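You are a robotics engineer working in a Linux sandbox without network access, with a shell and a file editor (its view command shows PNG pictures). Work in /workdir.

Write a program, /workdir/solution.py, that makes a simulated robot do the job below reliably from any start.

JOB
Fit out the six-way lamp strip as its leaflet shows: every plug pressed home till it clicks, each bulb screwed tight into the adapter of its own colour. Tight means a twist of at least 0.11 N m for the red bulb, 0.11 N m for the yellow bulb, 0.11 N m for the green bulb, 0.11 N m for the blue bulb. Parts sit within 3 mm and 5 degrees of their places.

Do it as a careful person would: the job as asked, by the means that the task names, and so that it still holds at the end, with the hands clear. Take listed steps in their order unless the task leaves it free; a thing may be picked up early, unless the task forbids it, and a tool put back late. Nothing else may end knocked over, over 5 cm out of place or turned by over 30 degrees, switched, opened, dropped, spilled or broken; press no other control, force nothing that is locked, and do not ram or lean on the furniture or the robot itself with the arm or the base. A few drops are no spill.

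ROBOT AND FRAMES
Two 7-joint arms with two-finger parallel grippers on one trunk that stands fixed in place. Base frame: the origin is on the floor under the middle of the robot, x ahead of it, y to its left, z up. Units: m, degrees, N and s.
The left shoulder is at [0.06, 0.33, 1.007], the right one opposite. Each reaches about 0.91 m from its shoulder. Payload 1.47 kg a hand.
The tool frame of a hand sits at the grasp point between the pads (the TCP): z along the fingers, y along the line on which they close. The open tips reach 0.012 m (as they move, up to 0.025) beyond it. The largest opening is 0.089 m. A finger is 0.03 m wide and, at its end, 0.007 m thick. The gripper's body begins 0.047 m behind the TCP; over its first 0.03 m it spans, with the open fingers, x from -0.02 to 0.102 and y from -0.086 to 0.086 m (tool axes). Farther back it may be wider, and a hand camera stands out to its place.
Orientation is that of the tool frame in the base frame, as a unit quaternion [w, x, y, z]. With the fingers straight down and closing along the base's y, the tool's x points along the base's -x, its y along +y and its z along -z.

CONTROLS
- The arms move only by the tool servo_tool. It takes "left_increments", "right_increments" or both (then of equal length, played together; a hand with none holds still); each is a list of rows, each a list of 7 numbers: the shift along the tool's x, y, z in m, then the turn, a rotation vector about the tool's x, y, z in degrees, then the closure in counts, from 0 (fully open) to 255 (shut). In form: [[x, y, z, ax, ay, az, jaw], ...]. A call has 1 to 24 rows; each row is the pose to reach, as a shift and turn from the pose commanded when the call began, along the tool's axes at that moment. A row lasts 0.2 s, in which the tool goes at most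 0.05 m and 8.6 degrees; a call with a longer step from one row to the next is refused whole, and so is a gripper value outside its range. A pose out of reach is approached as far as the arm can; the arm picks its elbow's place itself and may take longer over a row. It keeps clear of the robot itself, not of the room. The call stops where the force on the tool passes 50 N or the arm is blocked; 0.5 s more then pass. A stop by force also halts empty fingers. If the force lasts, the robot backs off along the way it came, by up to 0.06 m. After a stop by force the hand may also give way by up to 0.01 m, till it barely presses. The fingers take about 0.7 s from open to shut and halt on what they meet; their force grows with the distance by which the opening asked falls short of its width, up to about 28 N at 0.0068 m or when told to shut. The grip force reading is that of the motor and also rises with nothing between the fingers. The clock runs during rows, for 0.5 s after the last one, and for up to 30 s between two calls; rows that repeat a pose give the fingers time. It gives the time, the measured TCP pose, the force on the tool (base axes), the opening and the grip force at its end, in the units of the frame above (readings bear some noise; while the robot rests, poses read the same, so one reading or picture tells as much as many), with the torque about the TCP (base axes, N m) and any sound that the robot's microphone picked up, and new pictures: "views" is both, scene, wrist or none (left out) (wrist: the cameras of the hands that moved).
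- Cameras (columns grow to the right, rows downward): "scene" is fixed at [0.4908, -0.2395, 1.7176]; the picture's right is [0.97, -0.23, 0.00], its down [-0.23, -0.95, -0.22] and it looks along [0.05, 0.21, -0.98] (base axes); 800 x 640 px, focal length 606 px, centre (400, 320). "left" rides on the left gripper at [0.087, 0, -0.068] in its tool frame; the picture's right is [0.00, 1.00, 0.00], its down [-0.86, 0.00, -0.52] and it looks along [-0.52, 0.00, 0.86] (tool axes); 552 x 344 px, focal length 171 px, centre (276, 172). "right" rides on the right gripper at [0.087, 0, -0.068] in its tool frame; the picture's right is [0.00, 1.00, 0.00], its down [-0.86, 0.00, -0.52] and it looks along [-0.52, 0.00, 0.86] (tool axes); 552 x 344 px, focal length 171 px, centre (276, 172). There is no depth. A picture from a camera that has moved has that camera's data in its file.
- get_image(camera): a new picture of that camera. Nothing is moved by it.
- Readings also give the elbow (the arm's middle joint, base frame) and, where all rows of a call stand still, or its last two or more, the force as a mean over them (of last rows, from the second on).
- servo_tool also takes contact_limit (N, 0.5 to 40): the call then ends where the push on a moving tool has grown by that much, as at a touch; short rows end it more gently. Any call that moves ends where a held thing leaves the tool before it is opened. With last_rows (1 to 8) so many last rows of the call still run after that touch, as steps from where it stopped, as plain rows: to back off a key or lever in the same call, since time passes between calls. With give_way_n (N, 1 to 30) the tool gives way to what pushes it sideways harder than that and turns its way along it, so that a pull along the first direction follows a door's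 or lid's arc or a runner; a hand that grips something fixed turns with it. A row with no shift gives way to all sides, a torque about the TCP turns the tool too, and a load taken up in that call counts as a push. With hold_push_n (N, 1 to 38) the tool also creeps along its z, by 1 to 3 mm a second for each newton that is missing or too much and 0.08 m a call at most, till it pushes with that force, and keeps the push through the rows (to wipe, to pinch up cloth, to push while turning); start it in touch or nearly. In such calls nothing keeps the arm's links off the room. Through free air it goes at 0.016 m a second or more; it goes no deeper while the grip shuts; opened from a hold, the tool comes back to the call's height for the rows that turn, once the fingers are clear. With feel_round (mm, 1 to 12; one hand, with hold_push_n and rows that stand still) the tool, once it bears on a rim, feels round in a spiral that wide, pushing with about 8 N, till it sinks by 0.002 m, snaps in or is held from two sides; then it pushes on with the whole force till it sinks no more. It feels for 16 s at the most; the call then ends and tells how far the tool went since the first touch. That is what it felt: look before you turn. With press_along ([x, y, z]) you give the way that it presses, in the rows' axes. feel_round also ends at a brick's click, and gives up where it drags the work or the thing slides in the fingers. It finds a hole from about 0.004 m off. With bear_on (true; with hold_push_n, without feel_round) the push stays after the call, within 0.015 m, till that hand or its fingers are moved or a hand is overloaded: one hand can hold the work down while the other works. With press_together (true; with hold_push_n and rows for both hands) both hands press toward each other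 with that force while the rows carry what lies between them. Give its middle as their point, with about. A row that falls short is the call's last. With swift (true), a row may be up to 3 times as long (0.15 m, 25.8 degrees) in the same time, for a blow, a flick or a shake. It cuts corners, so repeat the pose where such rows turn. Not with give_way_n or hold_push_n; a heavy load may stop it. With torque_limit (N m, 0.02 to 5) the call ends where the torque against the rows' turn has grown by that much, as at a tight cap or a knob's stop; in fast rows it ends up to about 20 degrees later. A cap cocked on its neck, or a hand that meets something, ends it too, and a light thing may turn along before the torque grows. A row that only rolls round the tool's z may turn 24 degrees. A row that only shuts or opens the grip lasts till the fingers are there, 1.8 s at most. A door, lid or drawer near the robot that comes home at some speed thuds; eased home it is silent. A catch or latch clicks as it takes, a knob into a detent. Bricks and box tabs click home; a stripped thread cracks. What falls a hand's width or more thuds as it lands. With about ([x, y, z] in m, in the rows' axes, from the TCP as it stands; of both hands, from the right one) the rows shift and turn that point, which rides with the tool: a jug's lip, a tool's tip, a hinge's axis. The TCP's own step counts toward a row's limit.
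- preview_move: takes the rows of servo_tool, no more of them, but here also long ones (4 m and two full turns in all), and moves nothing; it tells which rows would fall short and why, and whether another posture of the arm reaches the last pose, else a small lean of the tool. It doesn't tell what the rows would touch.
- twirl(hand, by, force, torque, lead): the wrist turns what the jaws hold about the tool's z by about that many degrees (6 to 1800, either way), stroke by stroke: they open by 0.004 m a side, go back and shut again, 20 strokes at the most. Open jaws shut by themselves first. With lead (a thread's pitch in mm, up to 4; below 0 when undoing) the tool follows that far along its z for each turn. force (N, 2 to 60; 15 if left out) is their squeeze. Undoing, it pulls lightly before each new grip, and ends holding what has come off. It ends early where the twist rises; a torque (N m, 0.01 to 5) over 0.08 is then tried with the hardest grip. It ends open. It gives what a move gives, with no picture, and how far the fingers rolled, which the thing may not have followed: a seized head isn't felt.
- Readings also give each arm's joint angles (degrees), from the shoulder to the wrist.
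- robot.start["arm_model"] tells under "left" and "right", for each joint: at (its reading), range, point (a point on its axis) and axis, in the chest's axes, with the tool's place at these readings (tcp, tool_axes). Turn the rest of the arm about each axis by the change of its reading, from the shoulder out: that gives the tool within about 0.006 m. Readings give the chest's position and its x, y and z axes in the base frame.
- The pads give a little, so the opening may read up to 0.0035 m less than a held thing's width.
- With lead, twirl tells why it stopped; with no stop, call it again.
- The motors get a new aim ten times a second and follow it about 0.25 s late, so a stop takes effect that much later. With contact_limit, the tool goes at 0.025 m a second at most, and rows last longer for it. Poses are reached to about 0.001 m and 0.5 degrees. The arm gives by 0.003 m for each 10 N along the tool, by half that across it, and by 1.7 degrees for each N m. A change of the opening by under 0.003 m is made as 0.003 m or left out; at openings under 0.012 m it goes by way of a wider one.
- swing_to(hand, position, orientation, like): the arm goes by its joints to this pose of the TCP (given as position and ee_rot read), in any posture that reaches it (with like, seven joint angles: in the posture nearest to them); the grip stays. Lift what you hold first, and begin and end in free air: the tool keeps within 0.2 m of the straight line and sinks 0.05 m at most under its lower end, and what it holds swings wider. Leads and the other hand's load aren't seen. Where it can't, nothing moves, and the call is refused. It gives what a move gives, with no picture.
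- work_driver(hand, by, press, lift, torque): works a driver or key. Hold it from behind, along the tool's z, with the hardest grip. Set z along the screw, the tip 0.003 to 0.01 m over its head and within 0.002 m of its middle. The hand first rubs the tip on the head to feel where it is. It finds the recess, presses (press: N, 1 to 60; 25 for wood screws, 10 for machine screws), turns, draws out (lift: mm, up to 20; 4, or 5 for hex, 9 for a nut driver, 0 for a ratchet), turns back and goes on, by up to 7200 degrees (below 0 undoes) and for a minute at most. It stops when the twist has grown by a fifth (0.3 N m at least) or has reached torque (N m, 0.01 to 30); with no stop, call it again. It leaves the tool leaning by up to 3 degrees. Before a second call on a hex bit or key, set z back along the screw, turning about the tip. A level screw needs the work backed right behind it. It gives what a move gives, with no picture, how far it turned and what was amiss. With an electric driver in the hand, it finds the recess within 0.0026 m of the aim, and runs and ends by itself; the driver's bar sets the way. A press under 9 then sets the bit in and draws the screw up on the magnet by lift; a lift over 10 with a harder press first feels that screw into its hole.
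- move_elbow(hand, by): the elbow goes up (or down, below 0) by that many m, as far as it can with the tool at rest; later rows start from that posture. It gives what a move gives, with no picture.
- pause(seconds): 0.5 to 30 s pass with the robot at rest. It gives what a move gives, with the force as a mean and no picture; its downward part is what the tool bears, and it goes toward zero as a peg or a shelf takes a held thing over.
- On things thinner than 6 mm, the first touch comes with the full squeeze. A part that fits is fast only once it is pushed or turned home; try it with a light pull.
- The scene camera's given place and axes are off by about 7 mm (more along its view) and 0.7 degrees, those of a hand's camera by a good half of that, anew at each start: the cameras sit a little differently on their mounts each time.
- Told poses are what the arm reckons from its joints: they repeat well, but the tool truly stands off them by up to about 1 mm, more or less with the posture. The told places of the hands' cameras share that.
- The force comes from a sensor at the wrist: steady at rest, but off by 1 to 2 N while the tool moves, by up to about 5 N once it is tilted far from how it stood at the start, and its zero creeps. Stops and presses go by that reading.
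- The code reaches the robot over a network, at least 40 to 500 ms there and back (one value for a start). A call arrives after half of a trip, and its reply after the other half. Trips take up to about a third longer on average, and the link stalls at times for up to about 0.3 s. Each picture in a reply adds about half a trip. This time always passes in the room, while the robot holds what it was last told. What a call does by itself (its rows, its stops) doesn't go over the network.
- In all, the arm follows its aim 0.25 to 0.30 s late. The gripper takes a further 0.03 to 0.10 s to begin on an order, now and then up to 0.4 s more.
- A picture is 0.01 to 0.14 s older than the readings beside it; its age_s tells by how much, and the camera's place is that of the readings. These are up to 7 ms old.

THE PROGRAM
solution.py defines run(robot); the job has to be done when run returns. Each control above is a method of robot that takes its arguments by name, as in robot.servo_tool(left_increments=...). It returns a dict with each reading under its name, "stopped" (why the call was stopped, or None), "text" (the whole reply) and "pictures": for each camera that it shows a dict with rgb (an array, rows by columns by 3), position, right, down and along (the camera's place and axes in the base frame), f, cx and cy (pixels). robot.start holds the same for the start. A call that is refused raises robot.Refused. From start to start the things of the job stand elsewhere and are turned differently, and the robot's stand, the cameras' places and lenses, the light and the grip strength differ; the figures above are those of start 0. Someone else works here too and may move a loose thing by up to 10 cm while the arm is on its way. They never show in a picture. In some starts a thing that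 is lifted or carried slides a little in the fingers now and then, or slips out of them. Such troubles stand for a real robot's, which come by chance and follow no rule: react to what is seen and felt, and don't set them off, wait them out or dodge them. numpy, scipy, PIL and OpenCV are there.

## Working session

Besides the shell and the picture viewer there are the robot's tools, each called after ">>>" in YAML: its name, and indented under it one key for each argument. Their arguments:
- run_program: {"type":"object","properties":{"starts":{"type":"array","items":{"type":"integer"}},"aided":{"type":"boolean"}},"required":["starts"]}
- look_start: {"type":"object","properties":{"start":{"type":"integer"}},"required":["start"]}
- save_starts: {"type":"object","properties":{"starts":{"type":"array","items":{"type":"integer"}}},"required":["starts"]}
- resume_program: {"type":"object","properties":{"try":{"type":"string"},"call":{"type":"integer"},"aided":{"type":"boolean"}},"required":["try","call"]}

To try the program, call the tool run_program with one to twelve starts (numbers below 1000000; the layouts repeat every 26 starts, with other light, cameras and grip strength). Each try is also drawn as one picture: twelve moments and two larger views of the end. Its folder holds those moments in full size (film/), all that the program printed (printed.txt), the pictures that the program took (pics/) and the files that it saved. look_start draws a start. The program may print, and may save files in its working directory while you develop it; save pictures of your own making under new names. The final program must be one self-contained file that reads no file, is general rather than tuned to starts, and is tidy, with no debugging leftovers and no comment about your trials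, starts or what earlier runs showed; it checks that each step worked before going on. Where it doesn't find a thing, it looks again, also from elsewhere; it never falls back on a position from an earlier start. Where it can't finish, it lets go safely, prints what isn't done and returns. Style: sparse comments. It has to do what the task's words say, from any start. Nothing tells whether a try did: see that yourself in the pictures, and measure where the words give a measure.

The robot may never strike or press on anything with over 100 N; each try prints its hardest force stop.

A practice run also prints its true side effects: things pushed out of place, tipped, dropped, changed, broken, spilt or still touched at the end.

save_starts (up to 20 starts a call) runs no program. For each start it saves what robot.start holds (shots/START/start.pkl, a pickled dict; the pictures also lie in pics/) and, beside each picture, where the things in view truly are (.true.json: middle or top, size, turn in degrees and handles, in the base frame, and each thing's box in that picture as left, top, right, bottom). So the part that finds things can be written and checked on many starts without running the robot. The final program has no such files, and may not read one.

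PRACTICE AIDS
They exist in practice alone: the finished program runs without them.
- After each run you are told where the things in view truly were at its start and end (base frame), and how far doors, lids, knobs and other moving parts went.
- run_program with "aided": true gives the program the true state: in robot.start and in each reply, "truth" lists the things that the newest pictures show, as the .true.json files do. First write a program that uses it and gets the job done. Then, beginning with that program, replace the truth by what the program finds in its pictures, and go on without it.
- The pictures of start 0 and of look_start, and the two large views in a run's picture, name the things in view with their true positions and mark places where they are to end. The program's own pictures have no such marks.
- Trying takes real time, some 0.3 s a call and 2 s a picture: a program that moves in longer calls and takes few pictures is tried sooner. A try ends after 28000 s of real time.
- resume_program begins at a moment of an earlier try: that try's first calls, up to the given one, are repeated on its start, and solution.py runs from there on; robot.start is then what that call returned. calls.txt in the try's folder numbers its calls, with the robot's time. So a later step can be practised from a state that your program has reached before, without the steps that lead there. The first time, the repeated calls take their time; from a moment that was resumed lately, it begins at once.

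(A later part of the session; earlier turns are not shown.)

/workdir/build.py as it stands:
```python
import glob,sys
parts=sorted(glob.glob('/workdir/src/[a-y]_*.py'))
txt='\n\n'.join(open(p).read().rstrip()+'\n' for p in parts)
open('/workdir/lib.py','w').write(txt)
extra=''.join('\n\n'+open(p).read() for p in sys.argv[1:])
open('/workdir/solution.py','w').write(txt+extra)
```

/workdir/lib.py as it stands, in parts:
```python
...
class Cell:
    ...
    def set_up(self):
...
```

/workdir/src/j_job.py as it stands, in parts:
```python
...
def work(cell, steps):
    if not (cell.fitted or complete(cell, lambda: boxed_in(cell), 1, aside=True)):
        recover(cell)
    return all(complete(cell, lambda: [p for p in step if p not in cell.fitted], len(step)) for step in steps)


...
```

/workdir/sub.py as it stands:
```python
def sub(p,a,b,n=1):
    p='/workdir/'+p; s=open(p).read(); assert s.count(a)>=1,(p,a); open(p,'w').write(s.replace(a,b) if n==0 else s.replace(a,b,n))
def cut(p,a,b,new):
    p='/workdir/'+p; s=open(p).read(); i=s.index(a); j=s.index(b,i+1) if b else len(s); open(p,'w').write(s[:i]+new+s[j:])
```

```bash
cd /workdir && cat src/c_vision.py src/d_parts.py
```

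```text
# ---------------------------------------------------------------- vision

# Per colour: the mix of r, g, b that tells it, and the share of brightness from which it counts.
COLOURS = {"red": ((1, -0.8, -0.2), 0.34, 0.50), "yellow": ((0.5, 0.5, -1), 0.36, 0.48),
           "green": ((-0.6, 1, -0.4), 0.14, 0.27), "blue": ((-0.4, -0.6, 1), 0.24, 0.36),
           "lilac": ((1.5, -3, 1.5), 0.04, 0.09)}
DARK = np.full(3, -1 / 3)
MOUNT_SPREAD = np.array([0.003, 0.003, 0.005, 0.006, 0.006, 0.006])
ARM_SPREAD = np.array([0.0005] * 3 + [0.0012] * 3)
# Outline of a wide open finger as its hand's camera sees it: from, to, outward (tool frame, mm).
FINGER_EDGES = np.array([[(-12, 44.7, 10.9), (11, 44.7, 10.9), (0, -1, 1)],
                         [(-14.9, 44.7, -18), (-14.9, 44.7, 8), (-1, -1, 0)],
                         [(14.3, 47.5, 11.4), (14.3, 50, 11.4), (1, 0, 1)],
                         [(15.2, 51.8, 3), (15.2, 51.8, 10), (1, 1, 0)]])


def ramp(x, low, high):
    return np.clip((x - low) / (high - low), 0, 1)


class View:
    def __init__(self, picture, camera, mount=np.zeros(6), to_tool=None, gap=0.0):
        axes = np.c_[picture["right"], picture["down"], picture["along"]]
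        self.told = Pose(picture["position"], Rotation.from_matrix(axes).as_matrix())
        self.camera, self.tool, self.gap = camera, to_tool and self.told @ to_tool, gap
        self.screens = gripper_boxes(self.tool, gap, with_camera=False) if to_tool else []
        self.place(mount)
        self.f, self.middle = picture["f"], np.array([picture["cx"], picture["cy"]]) - 0.5
        rgb = cv2.GaussianBlur(np.asarray(picture["rgb"], np.float32), (0, 0), 0.6)
        high, low = rgb.max(2), rgb.min(2)
        grey = rgb[(high > 70) & (high < 245) & (high - low < 0.25 * high)]
        light = grey[np.argsort(grey[:, 1])[len(grey) * 3 // 5:]]
        self.rgb = rgb * (175 / np.median(light, 0) if len(grey) > 500 else 1)
        self.glare = ramp(low, 225, 245)
        self.masks = {}

    def place(self, mount, arm_error=np.zeros(6)):
        """Set the camera's true pose. drift takes poses as the arm reckons them to true ones."""
        self.pose = self.told.nudged(mount + arm_error)
        self.drift = self.pose @ self.told.nudged(mount).inverse()

    def project(self, points):
        c = self.pose.local(points)
        return self.middle + self.f * c[..., :2] / np.maximum(c[..., 2:], 1e-3)

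    def cast(self, pixels, height):
        rays = np.insert((np.asarray(pixels) - self.middle) / self.f, 2, 1, -1) @ self.pose.R.T
        return self.pose.p + rays * (height - self.pose.p[2]) / np.minimum(rays[..., 2:], -1e-3)

    def sample(self, image, pixels):
        flat = pixels.reshape(-1, 2).T[::-1]
        planes = image.reshape(*image.shape[:2], -1)
        values = [map_coordinates(planes[..., k], flat, order=1) for k in range(planes.shape[2])]
        return np.stack(values, -1).reshape(pixels.shape[:-1] + image.shape[2:])

    def mask(self, name):
        if name not in self.masks:
            r, g, b = cv2.GaussianBlur(self.rgb, (0, 0), 0.6).transpose(2, 0, 1)
            high, low = np.maximum(np.maximum(r, g), b), np.minimum(np.minimum(r, g), b)
            plain = 1 - ramp((high - low) / (high + 25), 0.14, 0.26)
            if name == "wood":
                m = ramp(np.minimum(r - g, g - b) / (high + 10), 0.05, 0.10) * (1 - self.mask("yellow"))
            elif name == "dark":
                m = plain * (1 - ramp(high, 60, 105))
            elif name == "pale":
                m = plain * ramp(high, 130, 200)
            else:
                lead = {"red": r - np.maximum(g, b), "yellow": np.minimum(r, g) - b, "green": g - np.maximum(r, b),
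                        "blue": b - np.maximum(r, g), "lilac": np.minimum(r, b) - g}[name]
                m = ramp(lead / (high + 10), *COLOURS[name][1:]) * ramp(high, 40, 65)
            self.masks[name] = m.astype(np.float32)
        return self.masks[name]

    def sees(self, points, solids=(), margin=3):
        pixels = self.project(points)
        seen = (pixels > margin).all(-1) & (pixels < 2 * self.middle - margin).all(-1)
        rays = unit(self.pose.p - points)
        for solid, slack in [(s, -0.7 * MM) for s in solids] + [(s, 1.5 * MM) for s in self.screens]:
            reach = dot(solid.centre - points, rays)
            miss = np.linalg.norm(points + np.maximum(reach, 0)[:, None] * rays - solid.centre, axis=1)
            near = np.flatnonzero(seen & (miss < solid.size))
            if len(near):
                limit = np.linalg.norm(self.pose.p - points[near], axis=1) - 0.035
                step = np.maximum(reach[near] - solid.size, 2 * MM)
                for _ in range(24):
                    d = solid.distance(points[near] + np.minimum(step, limit)[:, None] * rays[near])
                    seen[near[d < slack]] = False
                    step += np.maximum(d - slack, 1.5 * MM)
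        return seen

    def edges(self, points, normals, cues, reach):
        """Look across each expected edge. Gives pixels per metre of shift, the offset found, and whether found."""
        flat = (normals @ self.pose.R)[:, :2]
        length = np.linalg.norm(flat, axis=1, keepdims=True)
        gain = normals * self.f / (self.pose.local(points)[:, 2:] * length)
        steps = np.arange(-np.ceil(reach) - 1, np.ceil(reach) + 1.1, 0.5)
        colours = self.sample(self.rgb, self.project(points)[:, None] + steps[:, None] * (flat / length)[:, None])
        fall, steps = colours[:, :-3] - colours[:, 3:], steps[:-3] + 0.75
        strength = np.where(cues.any(1)[:, None], dot(fall, cues[:, None]), np.abs(fall).mean(2))
        a, b, c = strength[:, :-2], strength[:, 1:-1], strength[:, 2:]
        peaks = np.where((b >= a) & (b > c), b, 0)
        k = (peaks / (1 + (steps[1:-1] / reach) ** 2)).argmax(1)
        a, b, c, peak = (s[np.arange(len(k)), k] for s in (a, b, c, peaks))
        offset = steps[k + 1] + 0.25 * (a - c) / np.minimum(a - 2 * b + c, -1e-6)
        return gain, offset, peak > 9

    def plan(self, name, frame, half, step):
        """A mask as it would look from straight above, on the plane of a level frame."""
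        x, y = np.meshgrid(*(np.arange(-h, h + step / 2, step) for h in half))
        pixels = self.project(frame.at(np.stack([x, y, 0 * x], -1))).astype(np.float32)
        return cv2.remap(self.mask(name), pixels, None, cv2.INTER_LINEAR)


def twist_rows(points, gain, frame):
    """How offsets change as the points shift and turn with a frame, in its own axes."""
    return np.c_[gain @ frame.R, np.cross(points - frame.p, gain) @ frame.R]


def robust_solve(rows, offsets, prior_rows, prior_offsets, scale, noise=1.0):
    x = np.zeros(rows.shape[1])
    for k in range(6):
        weight = 1 / (1 + ((offsets - rows @ x) / (scale * max(1, 3 - k))) ** 2) / noise ** 2
        x = np.linalg.solve(rows.T @ (rows * weight[:, None]) + prior_rows.T @ prior_rows,
                            rows.T @ (weight * offsets) + prior_rows.T @ prior_offsets)
    return x


def bench_edges(view, bench, parts, reach):
    points, tangents, out, which = bench.edges()
    rays = view.pose.p - points
    normals = unit(np.cross(tangents, rays))
    normals *= np.sign(dot(normals, out))[:, None]
    depth = np.maximum(bench.strip.p[2] - points[:, 2], 0) * which
    at_rim = bench.strip.local(points + rays * (depth / rays[:, 2])[:, None])
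    in_well = np.linalg.norm(at_rim[:, None] - SOCKETS, axis=2).min(1) < SOCKET_RADIUS - 1.5 * MM
    seen = view.sees(points, parts, reach + 3) & (in_well | (depth < MM)) & (unit(rays)[:, 2] > 0.45)
    points, which = points[seen], which[seen]
    gain, offset, found = view.edges(points, normals[seen], np.tile(DARK, (len(points), 1)), reach)
    return points[found], gain[found], offset[found], which[found]


def finger_edges(view, reach):
    tool, t = view.drift @ view.tool, np.linspace(0, 1, 7)[:, None]
    first, last, out = (np.concatenate([e, e * [1, -1, 1]]) for e in FINGER_EDGES.transpose(1, 0, 2))
    points = tool.at((first[:, None] + t * (last - first)[:, None]).reshape(-1, 3) * MM)
    tangents, out = (np.repeat(v @ tool.R.T, len(t), 0) for v in (last - first, out))
    normals = unit(np.cross(tangents, view.pose.p - points))
    normals *= np.sign(dot(normals, out))[:, None]
    gain, offset, found = view.edges(points, normals, np.tile(DARK, (len(points), 1)), reach)
    return points[found], gain[found], offset[found]


def well_contrast(view, centres, radius):
    """For each row of centres, how much darker the picture is within the radius than just outside."""
    ring, light = heading(np.arange(12) * 30), view.rgb.mean(2)
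    dim, bright = (view.sample(light, view.project(centres[:, :, None] + (radius + by) * ring)) for by in (-0.004, 0.004))
    return np.clip(bright - dim, -40, 40).mean((1, 2))


def shift_bench(views, bench):
    """Slide a roughly known bench to where its holes and sockets show best."""
    across = np.arange(-0.06, 0.061, 0.004)
    shifts = grid(across, across, np.arange(-0.04, 0.041, 0.008))
    score = sum(well_contrast(view, shifts[:, None] + centres, radius) for view in views for centres, radius in
                ((bench.rack.at(HOLES), HOLE_RADIUS), (bench.strip.at(SOCKETS), SOCKET_RADIUS)))
    return Bench(*(frame.shifted(shifts[score.argmax()]) for frame in (bench.rack, bench.strip)))


def find_bench(view):
    """The rack as a wooden oblong and the strip as a row of wells beside it, or None."""
    step, best = 0.004, (0, None)
    blobs = cv2.morphologyEx((view.mask("wood") > 0.5).astype(np.uint8), cv2.MORPH_OPEN, np.ones((7, 7)))
    outlines = sorted(cv2.findContours(blobs, cv2.RETR_EXTERNAL, cv2.CHAIN_APPROX_SIMPLE)[0], key=cv2.contourArea)
    for outline in outlines[-2:]:
        rough = view.pose.p[2] - 1.0
        (x, y), (w, h), yaw = cv2.minAreaRect(view.cast(outline[:, 0], rough)[:, :2].astype(np.float32))
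        spot, yaw = np.array([x, y, rough]), yaw + 90 * (h > w)
        for scale in 2 * RACK_HALF[0] / max(w, h) * np.arange(0.9, 1.25, 0.02):
            for by in np.arange(-8, 8.1, 1):
                frame = level(*(view.pose.p + scale * (spot - view.pose.p)), yaw + by)
                wood = view.plan("wood", frame, RACK_HALF + 0.1, step) - 0.5
                stencil = np.pad(np.ones(np.rint(2 * RACK_HALF[::-1] / step).astype(int)), 4, constant_values=-1)
                _, score, _, at = cv2.minMaxLoc(cv2.matchTemplate(wood, stencil.astype(np.float32), cv2.TM_CCORR))
                if score > best[0]:
                    shift = (np.array(at) + (np.array(stencil.shape[::-1]) - 1) / 2) * step - RACK_HALF - 0.1
                    best = (score, frame @ Pose(np.r_[shift, 0]))
    if best[1] is None:
        return None
    rack, best = best[1], (0, None)
    shifts = grid(np.arange(-0.08, 0.08, 0.003), np.arange(0.12, 0.26, 0.003), [STRIP_HEIGHT - RACK_HEIGHT])
    for flip in (0, 180):
        frame = rack @ level(0, 0, 0, flip)
        for by in np.arange(-6, 6.1, 1.5):
            score = well_contrast(view, frame.at(shifts[:, None] + SOCKETS @ turn(EZ, by).T), SOCKET_RADIUS)
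            if score.max() > best[0]:
                best = (score.max(), Bench(frame, frame @ level(*shifts[score.argmax()], by)))
    if best[0] < 22:
        return None
    return fit_bench([view], best[1], {view.camera: np.zeros(6)}, reaches=(5, 4, 3, 2, 2), free="bench")[0]


def fit_bench(views, bench, mounts, parts=(), reaches=(9, 7, 5, 3, 2, 1.5, 1.5), free="bench, mounts, arm"):
    """Fit the bench, the cameras' mounting errors and the arm's error in each view to rims and fingers."""
    cameras = sorted({v.camera for v in views})
    held = np.full(6, 1e-6)
    spread = [np.full(8, 1.0 if "bench" in free else 1e-6)]
    spread += [MOUNT_SPREAD * (2 if c == "scene" else 1) if "mounts" in free else held for c in cameras]
    spread = np.concatenate(spread + [ARM_SPREAD if "arm" in free and v.tool else held for v in views])
    state = np.zeros(len(spread))
    state[8:8 + 6 * len(cameras)] = np.concatenate([mounts[c] for c in cameras])
    expected = state * (spread < 1e-5)
    frames = [bench.rack, bench.strip]
    for reach in reaches:
        rows, offsets = [], []
        for i, view in enumerate(views):
            mount, own = 8 + 6 * cameras.index(view.camera), 8 + 6 * (len(cameras) + i)
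            view.place(state[mount:mount + 6], state[own:own + 6])
            points, gain, offset, which = bench_edges(view, Bench(*frames), parts, reach)
            block = np.zeros((len(points), len(state)))
            for k, frame in enumerate(frames):
                block[:, 4 * k:4 * k + 4] = twist_rows(points, gain, frame)[:, [0, 1, 2, 5]] * (which == k)[:, None]
            block[:, mount:mount + 6] = block[:, own:own + 6] = -twist_rows(points, gain, view.pose)
            rows.append(block)
            offsets.append(offset)
            view.matches = int((np.abs(offset) < 0.7).sum())
            if view.gap > 0.088 and "mounts" in free:
                points, gain, offset = finger_edges(view, reach)
                rows.append(np.zeros((len(points), len(state))))
                rows[-1][:, mount:mount + 6] = -twist_rows(points, gain, view.pose)
                offsets.append(offset)
        same_table = np.zeros(len(state))
        same_table[[2, 6]] = -1, 1
        misfit = STRIP_HEIGHT - RACK_HEIGHT - (frames[1].p[2] - frames[0].p[2])
        x = robust_solve(np.vstack(rows), np.concatenate(offsets), np.vstack([np.diag(1 / spread), same_table / 3e-4]),
                         np.r_[(expected - state) / spread, misfit / 3e-4], max(0.4, reach / 4))
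        frames = [f @ level(*x[4 * k:4 * k + 3], np.degrees(x[4 * k + 3])) for k, f in enumerate(frames)]
        state[8:] += x[8:]
    return Bench(*frames), {**mounts, **{c: state[8 + 6 * k:14 + 6 * k] for k, c in enumerate(cameras)}}
def stencil(view, part):
    """The part as it would show: masks of its colour, its foot and a margin round the colour, and their corner."""
    shape = part.shape
    pixels = view.project(part.pose.at(shape.points[:, ::2]))
    scale = view.f / max(view.pose.local(part.centre)[2], 0.02)
    margin = int(np.ceil(0.004 * scale))
    corner = np.floor(pixels.min((0, 1))).astype(int) - margin - 1
    size = np.ceil(pixels.max((0, 1))).astype(int) + margin + 2 - corner
    if size.max() > 400:
        return None
    eye = part.pose.local(view.pose.p)
    canvas = np.zeros(size[::-1], np.uint8)
    faces = [i for i, paint in enumerate(shape.paints) if paint != "bore"]
    for i in sorted(faces, key=lambda i: -abs(shape.corners[i:i + 2, 0].mean() - eye[2])):
        hull = cv2.convexHull(np.rint(8 * (pixels[shape.face == i].reshape(-1, 2) - corner)).astype(np.int32))
        cv2.fillConvexPoly(canvas, hull, 1 if shape.paints[i] == "colour" else 2, shift=3)
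    if part.kind == "adapter" and eye[2] > shape.top:
        mouth = pixels[shape.ring_paint == "bore"][0]
        cv2.fillConvexPoly(canvas, np.rint(8 * (mouth - corner)).astype(np.int32), 3, shift=3)
    colour = canvas == 1
    disc = cv2.getStructuringElement(cv2.MORPH_ELLIPSE, (2 * margin + 1,) * 2)
    around = (cv2.dilate(colour.astype(np.uint8), disc) > 0) & ~colour
    if part.colour == "yellow":
        around &= canvas != 3
    return colour, canvas == 2, around, corner


def cutout(image, corner, size):
    return cv2.warpAffine(image, np.float32([[1, 0, -corner[0]], [0, 1, -corner[1]]]), tuple(map(int, size)),
                          flags=cv2.INTER_NEAREST)


def likeness(view, part, slide=0.0):
    """How well the picture shows the part (1 at best), and its pose after sliding it level by up to slide."""
    drawn = stencil(view, part)
    if drawn is None or drawn[0].sum() < 20:
        return -1.0, part.pose
    colour, foot, around, corner = drawn
    reach = int(round(slide * view.f / view.pose.local(part.centre)[2]))
    window = (corner - reach, np.array(colour.shape[::-1]) + 2 * reach)
    tint, body = (cutout(view.mask(name), *window) for name in (part.colour, part.shape.paints[2 * (part.kind == "bulb")]))
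    share = {"night light": 0.4, "adapter": 0.25, "bulb": 0.0}[part.kind] * min(1, 3 * foot.sum() / colour.sum())
    weights = (1 - share) * (1.5 * colour / colour.sum() - 0.8 * around / around.sum())
    score = cv2.matchTemplate(tint, weights.astype(np.float32), cv2.TM_CCORR) - 0.5 * (1 - share)
    if part.colour == "lilac":
        glare = np.minimum(cutout(view.glare, *window), 1 - tint)
        score += cv2.matchTemplate(glare, (0.6 * (1 - share) * colour / colour.sum()).astype(np.float32), cv2.TM_CCORR)
    if share:
        score += cv2.matchTemplate(body, (share * foot / foot.sum()).astype(np.float32), cv2.TM_CCORR)
    _, best, _, at = cv2.minMaxLoc(score)
    spot = view.cast(view.project(part.centre) + np.array(at) - reach, part.centre[2])
    return best, part.pose.shifted(spot - part.centre)


def part_edges(view, part, solids, reach):
    points, normals, paints = part.shape.outline(part.pose.local(view.pose.p))
    points, normals = part.pose.at(points), normals @ part.pose.R.T
    seen = view.sees(points, [part, *solids], reach + 2) & (paints != "bore")
    cues = np.where((paints == "colour")[:, None], COLOURS[part.colour][0], 0)
    gain, offset, found = view.edges(points[seen], normals[seen], cues[seen], reach)
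    return points[seen], gain, offset, found, paints[seen]


def fit_part(views, part, spread, solids=(), reaches=(4, 3, 2, 1.5), axes=None):
    """Fit a part to its edges. spread: how far it may shift and turn about its grip point, along axes."""
    start = pivot = Pose(part.centre, np.eye(3) if axes is None else axes)
    inside, spread = pivot.inverse() @ part.pose, np.array(spread, float)
    state = np.zeros(6)
    for reach in reaches:
        fitted = part.moved(pivot @ inside)
        points, gain, offset, found, paints = (
            np.concatenate(a) for a in zip(*(part_edges(v, fitted, solids, reach) for v in views)))
        if found.sum() < 12:
            break
        rows = twist_rows(points[found], gain[found], Pose(pivot.p, start.R))
        noise = np.where(paints[found] == "colour", 1.0, 1.6)
        state += robust_solve(rows, offset[found], np.diag(1 / spread), -state / spread, max(0.5, reach / 4), noise)
        pivot = start.nudged(state)
    fitted = part.moved(pivot @ inside)
    fitted.score = (found & (np.abs(offset) < 1)).sum() / max(len(found), 30)
    return fitted


def laid(part, centre, yaw):
    axis = unit(heading(yaw) + (0.21 * EZ if part.kind == "bulb" else 0))
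    return part.moved(along(centre - part.shape.grip * axis, axis, np.cross(EZ, axis)))


def blobs(view, part, height):
    """Pixels amid patches of the part's colour that are large enough."""
    mask = (view.mask(part.colour) > 0.5).astype(np.uint8)
    cv2.drawContours(mask, cv2.findContours(mask, cv2.RETR_EXTERNAL, cv2.CHAIN_APPROX_SIMPLE)[0], -1, 1, -1)
    depth = cv2.distanceTransform(mask, cv2.DIST_L2, 5)
    for _ in range(14):
        _, inner, _, pixel = cv2.minMaxLoc(depth)
        scale = view.f / max(view.pose.local(view.cast(pixel, height))[2], 0.02)
        cv2.circle(depth, pixel, int(min(max(1.6 * inner, 0.028 * scale), 200)), 0, -1)
        if inner >= 2 and inner / scale > (0.003 if part.colour == "lilac" else 0.011):
            yield pixel


def candidates(view, part, bench, solids, sites, near=None):
    """Likely places of a part in a picture, best first: lying or standing anywhere, or at one of the sites."""
    shape, guesses, solids = part.shape, [], [*bench.fixtures(), *solids]
    floors = ((bench.table, None), (bench.rack.p[2], solids[0]), (bench.strip.p[2], solids[1]))

    def possible(spot, holder=None, height=0):
        x, y, _ = bench.rack.local(spot)
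        return (abs(x) < 0.42 and -0.16 < y < 0.27 and (near is None or np.linalg.norm((spot - near)[:2]) < 0.05)
                and min(s.distance(spot) for s in solids) > 0.006
                and (not holder or holder.distance(spot - height * EZ) < 0.004))

    for pixel, (floor, holder) in product(blobs(view, part, bench.table + shape.radius), floors):
        spot = view.cast(pixel, floor + shape.radius)
        if possible(spot, holder, shape.radius) and view.sees(spot[None] + shape.radius * EZ, solids)[0]:
            back = 0.015 if part.kind == "night light" else 0
            tries = [likeness(view, laid(part, spot - back * heading(yaw), yaw), 0.014) for yaw in range(0, 360, 15)]
            scores = np.array([t[0] for t in tries])
            peaks = (scores >= np.roll(scores, 1)) & (scores > np.roll(scores, -1))
            guesses += [tries[i] for i in np.flatnonzero(peaks & (scores > max(0.3, scores.max() - 0.2)))]
        height = shape.top - 0.015
        spot = view.cast(pixel, floor + height)
        if possible(spot, holder, height) and (holder or not shape.pins):
            guesses.append(likeness(view, part.moved(Pose(spot - height * EZ)), 0.014))
    guesses += [likeness(view, part.moved(site), 0.002) for site in sites if possible(site.at(shape.grip * EZ))]
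    guesses = [(score - misfit(part.moved(pose), bench) / 2, pose) for score, pose in guesses if score > 0.3]
    guesses = distinct([part.moved(pose) for _, pose in sorted(guesses, key=lambda g: -g[0])], 5)[:12]
    return distinct(sorted((refine([view], guess, bench, solids) for guess in guesses), key=lambda p: -p.score), 3)[:6]


def distinct(parts, per_spot):
    """The first few at each spot, leaving out repeats."""
    kept = []
    for part in parts:
        near = [p for p in kept if np.linalg.norm(p.centre - part.centre) < 0.035]
        if len(near) < per_spot and not any(same_place(p.pose, part.pose) for p in near):
            kept.append(part)
    return kept


def same_place(first, second):
    return np.linalg.norm(first.p - second.p) < 0.006 and first.z @ second.z > 0.98


def misfit(part, bench):
    return 0.3 * ramp(bench.burial(part.pose.at(part.shape.points[::2, ::4].reshape(-1, 3))), 0.003, 0.012)


def refine(views, part, bench, solids):
    """Fit a resting part to several pictures and judge how well they bear it out."""
    axis = EZ if part.upright else laid(part, part.centre, bearing(part.pose.z)).pose.z
    rested = part.moved(along(part.centre - part.shape.grip * axis, axis, part.pose.R[:, 0]))
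    shift, yaw = ([0.004, 0.004, 0.0002], 1e-4) if part.upright else ([0.02, 0.02, 0.002], 0.5)
    best = fit_part(views, rested, [*shift, 0.012, 0.012, yaw], solids)
    if best.score < 0.6:
        leaning = fit_part(views, part, [0.01, 0.01, 0.01, 0.2, 0.2, yaw], solids, (6, 4, 3, 2, 1.5))
        if leaning.score - 3 * misfit(leaning, bench) > best.score + 0.15:
            best = leaning
    weights = [ramp(in_sight(view, best, solids), 0.5, 0.9) for view in views]
    looks = np.average([0.3, *(likeness(view, best)[0] for view in views)], weights=[0.02, *weights])
    best.score = 0.65 * looks + 0.35 * best.score - misfit(best, bench)
    if best.shape.pins and not best.upright:
        best.score += 0.2 * (pin_turn(views, best, solids)[1] - 0.3)
    return best


def is_there(view, part, solids):
    return likeness(view, part)[0] > 0.3 or fit_part([view], part, [1e-4] * 6, solids, reaches=(1.5,)).score > 0.33


def fit_load(view, load):
    """A held part as the picture shows it, in the tool frame. It may have slid or swivelled between the pads."""
    tool = view.drift @ view.tool
    wobble = 0.03 if load.kind == "bulb" else 0.004

    def shifted(x, z, by):
        pose = about(load.centre, EY, by) @ load.pose
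        return load.moved(tool @ pose.shifted(np.array([x, 0, z])))

    def judge(guess):
        return 0.5 * max(likeness(view, guess)[0], 0) - 5 * np.linalg.norm(tool.local(guess.centre) - load.centre)

    def fit(guess, swivel=0.08):
        found = fit_part([view], guess, [0.003, 0.0003, 0.003, wobble, swivel, wobble], (), (8, 6, 4, 3, 2, 1.5), tool.R)
        found.rank = found.score + judge(found)
        return found

    best = fit(shifted(0, 0, 0), 0.02)
    if best.score < 0.55 or load.kind == "bulb":
        slides = [0] if best.score > 0.55 else np.arange(-0.024, 0.025, 0.006)
        pad = tool.at(grid([-0.012, 0, 0.012], [view.gap / 2], tip_reach(view.gap) - np.arange(0, 0.03, 0.006)))
        guesses = [shifted(*change) for change in grid(slides, slides, np.arange(-84, 85, 12))]
        guesses = sorted((g for g in guesses if g.distance(pad).min() < 0.002), key=judge)
        other = max(map(fit, [best, *guesses[-6:]]), key=lambda found: found.rank)
        best = other if other.rank > best.rank + (0.06 if load.kind == "bulb" else 0.15) else best
    best.pose = tool.inverse() @ best.pose
    return best


def in_sight(view, part, solids):
    """The share of the part's coloured side that nothing hides from the camera."""
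    rings = part.shape.ring_paint == "colour"
    points, normals = (a[rings][:, ::4].reshape(-1, 3) for a in (part.shape.points, part.shape.normals))
    facing = dot(normals, part.pose.local(view.pose.p) - points) > 0
    return view.sees(part.pose.at(points[facing]), solids).sum() / max(facing.sum(), 1)


def pin_turn(views, part, solids=()):
    """Turn a plug's pose so that its x runs from pin to pin; also gives how clearly the pins show."""
    turns = np.arange(0, 180, 3.0)
    heights = -np.linspace(0.15, 0.85, 6) * PIN_LENGTH
    spots = (PIN_SPREAD * np.array([1, -1])[:, None, None] * heading(turns)[:, None, None] + heights[:, None] * EZ)
    points = part.pose.at(spots.reshape(-1, 3))
    total, count = np.zeros(len(turns)), np.zeros(len(turns))
    for view in views:
        across = unit(np.cross(part.pose.z, view.pose.p - points))
        light = view.sample(view.rgb, view.project(points[:, None] + np.arange(-4, 4.1)[:, None] * MM * across[:, None]))
        light = light.min(2)
        core, left, right = light[:, 3:6].mean(1), light[:, :2].mean(1), light[:, 7:].mean(1)
        ridge = np.maximum(core - np.maximum(left, right), 0.5 * (np.minimum(left, right) - core))
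        seen = view.sees(points, [part, *solids]).reshape(len(turns), -1)
        total += (np.tanh(np.maximum(ridge, 0) / 40).reshape(len(turns), -1) * seen).sum(1)
        count += seen.sum(1)
    score = total / (count + 4)
    best = score.argmax()
    near = np.abs(wrap(turns - turns[best], 180)) < 25
    weight = np.maximum(score - 0.75 * score[best], 0) * near + 1e-9 * near
    angle = turns[best] + (weight @ wrap(turns - turns[best], 180)) / weight.sum()
    return part.pose @ level(0, 0, 0, angle), score[best]
```

```bash
cd /workdir && cat src/e_arm.py; cat lg.sh lf.sh; cat exp/e13.py; ls runs | tail -20
```

```text
# ---------------------------------------------------------------- arms

# Balls round the links at zero angles: the joint they follow, ahead of and above the shoulder, radius.
LINK_BALLS = np.array([(0, 0, -0.2, 0.065), (0, 0, -0.1, 0.065), (0, 0, 0, 0.075), (2, 0, 0.1, 0.065),
                       (2, 0, 0.2, 0.06), (3, 0.05, 0.29, 0.075), (4, -0.01, 0.36, 0.055), (4, -0.025, 0.44, 0.05),
                       (5, -0.025, 0.52, 0.055), (5, -0.025, 0.61, 0.07), (6, -0.1, 0.62, 0.05),
                       (6, -0.1, 0.68, 0.047), (7, -0.1, 0.76, 0.06), (7, -0.1, 0.84, 0.055), (7, -0.19, 0.8, 0.035)])
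ARM_BALLS = 12


class Chain:
    """The kinematics of one arm, for many postures at once."""

    def __init__(self, start, hand):
        model = start["arm_model"][hand]
        chest = Pose(start["chest position"], np.transpose(start["chest axes"]))
        self.at = np.radians(model["at"])
        self.low, self.high = np.radians(model["range"]).T
        self.pivots, self.axes = chest.at(model["point"]), unit(model["axis"]) @ chest.R.T
        self.end = chest @ Pose(model["tcp"], Rotation.from_matrix(np.transpose(model["tool_axes"])).as_matrix())
        self.crosses = np.cross(np.eye(3), self.axes[:, None])
        self.shoulder, self.random = self.pivots[1], np.random.default_rng(0)
        self.owners, self.radii = LINK_BALLS[:, 0].astype(int), LINK_BALLS[:, 3]
        R, t = (a[0, self.owners] for a in self.links(np.zeros((1, 7))))
        self.centres = np.einsum("kij,ki->kj", R, self.shoulder + LINK_BALLS[:, 1:3] @ [EX, EZ] - t)

    def links(self, q):
        R, t = np.zeros((len(q), 8, 3, 3)), np.zeros((len(q), 8, 3))
        R[:, 0] = np.eye(3)
        for i, (K, pivot) in enumerate(zip(self.crosses, self.pivots)):
            by = (q[:, i] - self.at[i])[:, None, None]
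            R[:, i + 1] = R[:, i] @ (np.eye(3) + np.sin(by) * K + (1 - np.cos(by)) * (K @ K))
            t[:, i + 1] = t[:, i] + (R[:, i] - R[:, i + 1]) @ pivot
        return R, t

    def tool(self, q):
        """Place, axes and Jacobian of the tool. A shift of 0.25 m counts like a turn of one radian."""
        R, t = self.links(q)
        p = R[:, 7] @ self.end.p + t[:, 7]
        axes, pivots = (np.einsum("nkij,kj->nki", R[:, :7], v) for v in (self.axes, self.pivots))
        return p, R[:, 7] @ self.end.R, np.concatenate([4 * np.cross(axes, p[:, None] - pivots - t[:, :7]), axes], 2)

    def balls(self, q):
        R, t = (a[:, self.owners] for a in self.links(q))
        return np.einsum("nkij,kj->nki", R, self.centres) + t

    def solve(self, p, R, q, rounds=30):
        """Postures near q that reach p and, unless it is None, R; and which of them do."""
        for _ in range(rounds):
            at, axes, J = self.tool(q)
            error = 4 * (p - at)
            if R is not None:
                M = R @ axes.transpose(0, 2, 1)
                sine = (M[:, [2, 0, 1], [1, 2, 0]] - M[:, [1, 2, 0], [2, 0, 1]]) / 2
                angle = np.arctan2(np.linalg.norm(sine, axis=1), (np.trace(M, axis1=1, axis2=2) - 1) / 2)
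                error = np.c_[error, unit(sine) * angle[:, None]]
            J = J[..., :error.shape[1]]
            step = (J @ np.linalg.solve(J.transpose(0, 2, 1) @ J + 0.002 * np.eye(J.shape[2]), error[..., None]))[..., 0]
            q = np.clip(q + step / np.maximum(1, np.abs(step).max(1, keepdims=True) / 0.5),
                        self.low + 0.1, self.high - 0.1)
        return q, np.linalg.norm(error, axis=1) < 0.003

    def room(self, q, solids):
        """How far the links stay from the solids, and the hand and wrist from the arm's own root."""
        balls = self.balls(q)
        own = np.linalg.norm(balls[:, 9:, None] - balls[:, None, :5], axis=3) - self.radii[9:, None] - self.radii[:5]
        return np.minimum(own.min((1, 2)) - 0.018, clearance(balls[:, 3:ARM_BALLS], self.radii[3:ARM_BALLS], solids, 0.03))

    def strain(self, q):
        """A cost for postures near the joints' ends, near a singularity, or with the elbow swung out."""
        slack = np.minimum(q - self.low, self.high - q)
        ease = np.linalg.svd(self.tool(q)[2], compute_uv=False)[:, -1]
        return (12 * (np.maximum(0.5 - slack, 0) ** 2).sum(1) + 60 * np.maximum(0.3 - ease, 0) ** 2
                + 0.4 * q[:, 2] ** 2)

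    def postures(self, stations, near, solids, seeds=12):
        """For stations (hover pose, working pose, further poses): postures at the hover pose and their costs."""
        hover, work, *further = ([np.repeat([getattr(pose, k) for pose in poses], seeds, 0) for k in "pR"]
                                 for poses in zip(*stations))
        out = work[0] - self.shoulder
        q = self.random.uniform([-0.5, -0.2, -0.7, 1, -2.6, -1, -2.7], [0.5, 0.8, 0.7, 2.2, 2.6, 1.8, 2.7], (len(out), 7))
        q[:, 0] += np.arctan2(out[:, 1], out[:, 0]) * np.sign(self.axes[0, 2])
        q[1::2, 4] /= 4
        q[::seeds] = near
        q, fine = self.solve(*work, q, 25)
        cost, room = self.strain(q), self.room(q, solids)
        for p, R in (*further, hover):
            moved, reached = self.solve(p, R, q, 8)
            fine &= reached
            change = np.abs(moved - q).max(1) - np.linalg.norm(R - work[1], axis=(1, 2))
            cost = np.maximum(cost, self.strain(moved) + 3 * np.maximum(change - 0.5, 0))
            room = np.minimum(room, self.room(moved, solids))
        cost = np.where(fine & (room > 0.004), cost + 2 * shortfall(room, 0.025), np.inf)
        return moved.reshape(-1, seeds, 7), cost.reshape(-1, seeds)

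    def passable(self, first, last, body, solids, margin, ceiling, stride):
        q = np.linspace(first, last, 3 + int(np.abs(last - first).max() / 0.06))
        p, R, _ = self.tool(q)
        stray = np.linalg.norm(np.cross(p - p[0], unit(p[-1] - p[0])), axis=1).max()
        return (np.abs(last - first).max() < stride and stray < (0.15 if np.isinf(ceiling) else 0.05)
                and p[:, 2].max() < ceiling and p[:, 2].min() > p[[0, -1], 2].min() - 0.035
                and self.room(q, solids).min() > min(0.004, self.room(q[:1], solids)[0] - 0.002)
                and body.room(p, R, solids, 0.02).min() > margin)

    def route(self, first, last, body, solids, keep_low, stride=np.inf, least_rise=0.0):
        """Postures to swing through from first to last, as few and as low as can be, or None."""
        p, R, _ = self.tool(np.array([first, last]))
        room = body.room(p, R, solids, 0.02).min()
        margin = min(0.012, room - 0.3 * abs(room) - 0.1 * MM)
        count = 3 + int(max(np.abs(last - first).max() / 0.45, np.linalg.norm(p[1] - p[0]) / 0.1))
        out = (p - self.shoulder) * [1, 1, 0]
        bow = np.linspace(*np.linalg.norm(out, axis=1), count)[:, None] * heading(np.linspace(*map(bearing, out), count))
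        for rise, bend in product(least_rise + np.array([0, 0.03, 0.06, 0.1, 0.16, 0.24, 0.32]), (0.3, 1, -0.4)):
            line = (1 - bend) * np.linspace(*p, count) + bend * (self.shoulder + bow)
            line[:, 2] = np.maximum(np.linspace(*p[:, 2], count), p[:, 2].min() + rise)
            ends = self.solve(line[[0, -1]], R, np.array([first, last]), 12)[0]
            path = np.vstack([first, self.solve(line, None, np.linspace(*ends, count), 12)[0], last])
            ceiling, hops = line[:, 2].max() + 0.04 if keep_low else np.inf, [0]
            while hops[-1] is not None and hops[-1] < len(path) - 1:
                hops.append(next((k for k in range(len(path) - 1, hops[-1], -1) if self.passable(
                    path[hops[-1]], path[k], body, solids, margin, ceiling, stride)), None))
            if hops[-1] is not None:
                return path[hops[1:]]
        return None


def effort(first, last):
    change = np.abs(last - first)
    return 0.15 * change.max(-1) + 0.05 * change.sum(-1) + 0.25 * change[..., 4]
#!/bin/bash
# terse log: plans, setbacks, odd calls
for d in "$@"; do echo "## $d"; grep -E "plan |SETBACK|REFUSED|MISSING|heard|NOTE" $d/log.txt | sed -E 's/\[[^]]*\] g/g/; s/ T \[[^]]*\]//; s/cost /c/; s/slant /sl/; s/roll /ro/; s/open /op/' | cut -c1-150 | awk '{k=$3 $4 $5 $6 $7; if(k!=l||$3!="plan")print; l=k}'; done
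#!/bin/bash
# full log from call $2 (to $3)
sed -E 's/the commanded pose.*//; s/stopped in row/STOP/; s/ \((left|right) hand\)//; s/the torque grew by the amount asked/torque/; s/\(.(contact_limit|hold_push_n|torque_limit|feel_round)., ([0-9.]+)\)/\1=\2/g; s/contact_limit/cl/; s/hold_push_n/push/; s/torque_limit/tl/; s/^ +//; s/, /,/g; s/  +/ /g' runs/$1/log.txt | awk -v a=${2:-0} -v b=${3:-99999} '$1>=a && $1<=b' | cut -c1-${W:-170}
def FROM_START(robot):
    steps=kit(); cell=Cell(robot,sum(steps,[])); cell.set_up()
    complete(cell, lambda: boxed_in(cell), 1, aside=True)
    global moves
    def moves(cell,part,aside=False):
        g=rest_goal(cell,part); g.holds=list(end_holds(part)); pl=plan_move(part,g,cell.hands,cell.obstacles(part),lambda:0)
        return [(pl.cost,pl,lay_down)] if pl else []
    complete(cell, lambda: [p for p in cell.others() if not p.upright and cell.bench.rack.local(p.centre)[1]>.068][:3*(sum(p.rests for p in cell.parts)<4)], 1, aside=True)
    cell.survey()
027_start18
027_start7
027_start8
027_start9
028_start0
028_start1
028_start19
028_start2
028_start20
028_start21
028_start22
028_start23
028_start24
028_start25
028_start4
028_start6
029_start18
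029_start22
029_start24
029_start4
```

```bash
cd /workdir && python3 - <<'E'
from sub import *
sub('src/j_job.py','''    cell.set_up()
    work(cell, steps)
    for hand''','''    try:
        cell.set_up()
        work(cell, steps)
    except Setback as setback:
        print(setback)
    for hand''')
E
python3 build.py exp/dev.py && cp -r src tmp/src_030
```

```text
(no output)
```

>>> run_program:
  starts: [27,31,44,48]
  aided: true

```text
start 27: the program ran to its end; ended at 1282 s after 646 calls; force stops 0; side effects: none; picture: runs/030_start27/film.png
truly, at the start (base frame, m): dome night light middle [0.485, -0.191, 0.753], turned -155.0 degrees; dome night light middle [0.28, -0.469, 0.753], turned -46.0 degrees; red bulb adapter middle [0.345, -0.158, 0.777], turned -90.0 degrees; yellow bulb adapter middle [0.277, -0.171, 0.75], turned 85.0 degrees; green bulb adapter middle [0.482, -0.455, 0.751], turned -173.0 degrees; blue bulb adapter middle [0.328, -0.569, 0.75], turned -167.0 degrees; red bulb middle [0.292, -0.387, 0.749], turned 129.0 degrees; yellow bulb middle [0.491, -0.339, 0.749], turned 51.0 degrees; green bulb middle [0.261, -0.309, 0.749], turned -152.0 degrees; blue bulb middle [0.425, -0.576, 0.749], turned -52.0 degrees; stand post middle [0.4, -0.66, 0.8], turned -90.0 degrees; stopper rod middle [0.458, -0.66, 0.806], turned -90.0 degrees; bean hopper middle [0.53, -0.66, 0.778], turned -90.0 degrees; spacer sleeve middle [0.335, -0.745, 0.745], turned -90.0 degrees; clamp knob middle [0.33, -0.835, 0.741], turned -90.0 degrees; swing arm middle [0.41, -0.838, 0.741], turned -96.0 degrees
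truly, at the end (base frame, m): dome night light middle [0.565, -0.234, 0.781], turned -45.0 degrees; dome night light middle [0.565, -0.426, 0.781], turned -45.0 degrees; red bulb adapter middle [0.565, -0.17, 0.785], turned -45.0 degrees; yellow bulb adapter middle [0.565, -0.298, 0.785], turned 135.0 degrees; green bulb adapter middle [0.565, -0.362, 0.785], turned 135.0 degrees; blue bulb adapter middle [0.565, -0.49, 0.785], turned -45.0 degrees; red bulb middle [0.564, -0.17, 0.841], turned 166.0 degrees; yellow bulb middle [0.564, -0.297, 0.841], turned 94.0 degrees; green bulb middle [0.565, -0.362, 0.841], turned 139.0 degrees; blue bulb middle [0.564, -0.489, 0.841], turned -101.0 degrees; spacer sleeve middle [0.335, -0.745, 0.745], turned -90.0 degrees
no clear way for the arm
no clear way for the arm
no clear way for the arm
The lamp strip is fitted out.

start 31: the program ran to its end; ended at 1215 s after 635 calls; force stops 0; side effects: none; picture: runs/030_start31/film.png
truly, at the start (base frame, m): dome night light middle [0.732, -0.177, 0.753], turned 66.0 degrees; dome night light middle [0.466, -0.215, 0.753], turned 71.0 degrees; red bulb adapter middle [0.379, -0.147, 0.75], turned -59.0 degrees; yellow bulb adapter middle [0.631, -0.088, 0.75], turned -100.0 degrees; green bulb adapter middle [0.592, -0.031, 0.75], turned 132.0 degrees; blue bulb adapter middle [0.737, -0.327, 0.75], turned 11.0 degrees; red bulb middle [0.537, 0.03, 0.749], turned -44.0 degrees; yellow bulb middle [0.568, -0.301, 0.749], turned 147.0 degrees; green bulb middle [0.46, 0.089, 0.749], turned -71.0 degrees; blue bulb middle [0.658, -0.385, 0.749], turned -134.0 degrees
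truly, at the end (base frame, m): dome night light middle [0.736, -0.078, 0.781], turned -180.0 degrees; dome night light middle [0.601, 0.057, 0.781], turned 180.0 degrees; red bulb adapter middle [0.555, 0.103, 0.785], turned 180.0 degrees; yellow bulb adapter middle [0.646, 0.012, 0.785], turned 180.0 degrees; green bulb adapter middle [0.691, -0.033, 0.785], turned 180.0 degrees; blue bulb adapter middle [0.782, -0.124, 0.785], turned -180.0 degrees; red bulb middle [0.555, 0.103, 0.841], turned -102.0 degrees; yellow bulb middle [0.646, 0.012, 0.841], turned -177.0 degrees; green bulb middle [0.691, -0.033, 0.841], turned -68.0 degrees; blue bulb middle [0.781, -0.123, 0.841], turned -95.0 degrees
the red bulb is not where it was
The lamp strip is fitted out.

start 44: the program ran to its end; ended at 793 s after 424 calls; force stops 0; side effects: ls red on the floor; picture: runs/030_start44/film.png
truly, at the start (base frame, m): dome night light middle [0.497, 0.202, 0.754], turned 150.0 degrees; dome night light middle [0.425, 0.259, 0.754], turned -112.0 degrees; red bulb adapter middle [0.397, -0.005, 0.75], turned 135.0 degrees; yellow bulb adapter middle [0.684, 0.007, 0.75], turned 109.0 degrees; green bulb adapter middle [0.706, -0.136, 0.75], turned -89.0 degrees; blue bulb adapter middle [0.605, -0.148, 0.777], turned -163.0 degrees; red bulb middle [0.462, -0.079, 0.749], turned 110.0 degrees; yellow bulb middle [0.547, 0.15, 0.749], turned -176.0 degrees; green bulb middle [0.612, 0.063, 0.749], turned -65.0 degrees; blue bulb middle [0.729, -0.066, 0.749], turned -148.0 degrees
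truly, at the end (base frame, m): dome night light middle [0.565, 0.234, 0.781], turned -180.0 degrees; dome night light middle [0.701, 0.098, 0.781], turned 180.0 degrees; red bulb adapter middle [0.519, 0.279, 0.785], turned -180.0 degrees; yellow bulb adapter middle [0.61, 0.189, 0.785], turned -180.0 degrees; green bulb adapter middle [0.655, 0.144, 0.785], turned 180.0 degrees; blue bulb adapter middle [0.746, 0.053, 0.785], turned -180.0 degrees; yellow bulb middle [0.547, 0.15, 0.749], turned -176.0 degrees; green bulb middle [0.609, 0.062, 0.749], turned -106.0 degrees; blue bulb middle [0.729, -0.066, 0.749], turned -148.0 degrees
the red bulb is not where it was
not found: red bulb
not found: red bulb
not found: red bulb
the red bulb is not where it was
not found: red bulb
not found: red bulb
not found: red bulb
not found: red bulb
Not done: red bulb, yellow bulb, green bulb, blue bulb

start 48: the program ran to its end; ended at 1332 s after 613 calls; force stops 0; side effects: none; picture: runs/030_start48/film.png
truly, at the start (base frame, m): dome night light middle [0.495, 0.02, 0.773], turned -90.0 degrees; dome night light middle [0.41, 0.18, 0.754], turned 160.0 degrees; red bulb adapter middle [0.644, 0.029, 0.75], turned -140.0 degrees; yellow bulb adapter middle [0.632, -0.18, 0.75], turned 143.0 degrees; green bulb adapter middle [0.628, -0.105, 0.75], turned 173.0 degrees; blue bulb adapter middle [0.456, -0.277, 0.75], turned -63.0 degrees; red bulb middle [0.495, -0.066, 0.772], turned -90.0 degrees; yellow bulb middle [0.52, 0.251, 0.749], turned 22.0 degrees; green bulb middle [0.631, -0.029, 0.749], turned -160.0 degrees; blue bulb middle [0.55, -0.234, 0.749], turned 64.0 degrees; stand post middle [0.55, -0.31, 0.8], turned -90.0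 degrees; stopper rod middle [0.608, -0.31, 0.806], turned -90.0 degrees; spacer sleeve middle [0.485, -0.395, 0.745], turned -90.0 degrees; bean hopper middle [0.68, -0.31, 0.778], turned -90.0 degrees; clamp knob middle [0.48, -0.485, 0.741], turned -90.0 degrees
truly, at the end (base frame, m): dome night light middle [0.715, 0.116, 0.781], turned -45.0 degrees; dome night light middle [0.715, -0.076, 0.781], turned 135.0 degrees; red bulb adapter middle [0.716, 0.18, 0.785], turned 135.0 degrees; yellow bulb adapter middle [0.715, 0.052, 0.785], turned 135.0 degrees; green bulb adapter middle [0.715, -0.012, 0.785], turned -45.0 degrees; blue bulb adapter middle [0.715, -0.14, 0.785], turned 135.0 degrees; red bulb middle [0.716, 0.18, 0.841], turned -52.0 degrees; yellow bulb middle [0.715, 0.052, 0.841], turned -148.0 degrees; green bulb middle [0.715, -0.012, 0.841], turned 139.0 degrees; blue bulb middle [0.716, -0.14, 0.841], turned -154.0 degrees
The lamp strip is fitted out.
```

```bash
cd /workdir && ./lg.sh runs/030_start44 | grep -v "heard: snap" | head -70; export PYTHONPATH=$PYTHONPATH:exp OMP_NUM_THREADS=1; cat exp/tr.py; python3 exp/tr.py 030_start44 'red bulb'
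```

```text
## runs/030_start44
11 15 NOTE boxed ['yellow adapter', 'blue bulb'] 23s
11 15 plan lay_down 0 yellow adapter left c6.04 sl102 ro10 op46 7.0s
15 51 NOTE pick yellow adapter left c5.86 sl102 d-0 op46 ->14
27 76 NOTE boxed [] 12s
27 76 plan stand_up 0 night light left c1.83 sl66 ro0 op55 4.1s
31 96 NOTE pick night light left c1.97 sl66 d10 op55 ->19
39 112 REFUSED swing_to it found no way there; nothing moved
39 112 REFUSED swing_to it found no way there; nothing moved
46 123 plan plug_in 30 night light left c0.90 sl0 ro0 op59 1.7s
46 123 NOTE pick night light left c0.90 sl0 d6 op59 ->31
64 154 plan stand_up 0 night light left c3.24 sl74 ro-20 op55 3.0s
68 161 NOTE pick night light left c1.20 END op85 ->14
80 186 plan stand_up 0 night light right c1.76 sl58 ro0 op59 3.3s
91 204 NOTE pick night light right c1.02 sl58 d11 op59 ->19
105 229 plan plug_in 30 night light left c1.68 sl12 ro0 op59 4.5s
105 229 NOTE pick night light left c1.68 sl12 d6 op59 ->31
126 271 plan stand_up 0 yellow adapter left c1.19 sl66 ro0 op53 5.6s
130 286 NOTE pick yellow adapter left c1.25 sl66 d10 op53 ->19
144 313 plan plug_in 30 yellow adapter left c0.43 sl0 ro0 op53 1.5s
144 313 NOTE pick yellow adapter left c0.43 sl0 d11 op53 ->31
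163 344 plan stand_up 0 red adapter left c1.43 sl82 ro-10 op53 7.0s
168 363 NOTE pick red adapter left c1.73 sl82 d10 op53 ->19
     176 379.2 l swing 0 g 40.4 F [0.4, -0.2, -0.2] [ 78  40 -24  97 -24  86  96] heard: thud, thud, thud
182 388 plan plug_in 30 red adapter left c0.78 sl0 ro0 op53 1.2s
182 388 NOTE pick red adapter left c0.78 sl0 d11 op53 ->31
202 421 plan stand_up 0 green adapter left c3.31 sl58 ro10 op46 6.2s
207 432 NOTE pick green adapter left c2.40 sl58 d6 op49 ->19
226 464 plan plug_in 30 green adapter left c0.37 sl0 ro0 op53 1.6s
226 464 NOTE pick green adapter left c0.37 sl0 d11 op53 ->31
246 494 plan plug_in 30 blue adapter left c0.73 sl24 ro-0 op53 1.9s
251 503 NOTE pick blue adapter left c0.73 sl24 d10 op53 ->31
268 533 plan stand_up 0 red bulb left c1.71 sl-66 ro-0 op57 1.0s
274 542   found red bulb MISSING
274 542 SETBACK the red bulb is not where it was
277 547   found red bulb MISSING
280 552   found red bulb MISSING
285 560   found red bulb MISSING
290 568   found red bulb MISSING
292 572   found red bulb MISSING
295 575   found red bulb MISSING
298 580   found red bulb MISSING
303 589   found red bulb MISSING
308 600   found red bulb MISSING
310 604   found red bulb MISSING
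313 607   found red bulb MISSING
316 612   found red bulb MISSING
321 621   found red bulb MISSING
326 631   found red bulb MISSING
328 635   found red bulb MISSING
331 639   found red bulb MISSING
334 644   found red bulb MISSING
339 653   found red bulb MISSING
344 662 plan stand_up 0 red bulb left c0.87 sl12 ro8 op57 0.9s
348 670   found red bulb MISSING
348 670 SETBACK the red bulb is not where it was
351 675   found red bulb MISSING
354 680   found red bulb MISSING
359 688   found red bulb MISSING
364 697   found red bulb MISSING
366 701   found red bulb MISSING
369 704   found red bulb MISSING
372 709   found red bulb MISSING
377 718   found red bulb MISSING
382 727   found red bulb MISSING
384 730   found red bulb MISSING
387 735   found red bulb MISSING
390 740   found red bulb MISSING
395 748   found red bulb MISSING
400 757   found red bulb MISSING
# usage: tr.py folder name : true places over time
from off import *
last=None
for r in pics(sys.argv[1]):
    T=[(t['centre'],t['yaw'],t['tilt']) for t in r['truth'] or [] if t['name']==sys.argv[2]]
    if T: 
        if T!=last: print('\n',T,end=' ')
        print(r['n'],end=' '); last=T
print()

 [([0.462, -0.079, 0.749], 110.0, 78)] 6 13 15 18 22 24 29 31 34 38 43 50 54 56 66 68 71 75 77 89 91 95 99 102 111 115 118 128 130 133 137 141 148 152 155 166 168 171 
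 [([0.45, -0.083, 0.749], 178.0, 78)] 175 
 [([1.253, -0.337, 0.019], -53.0, 78)] 179 188 192 194 205 207 210 214 219 232 236 238 249 251 254 258 260 271 274 
```

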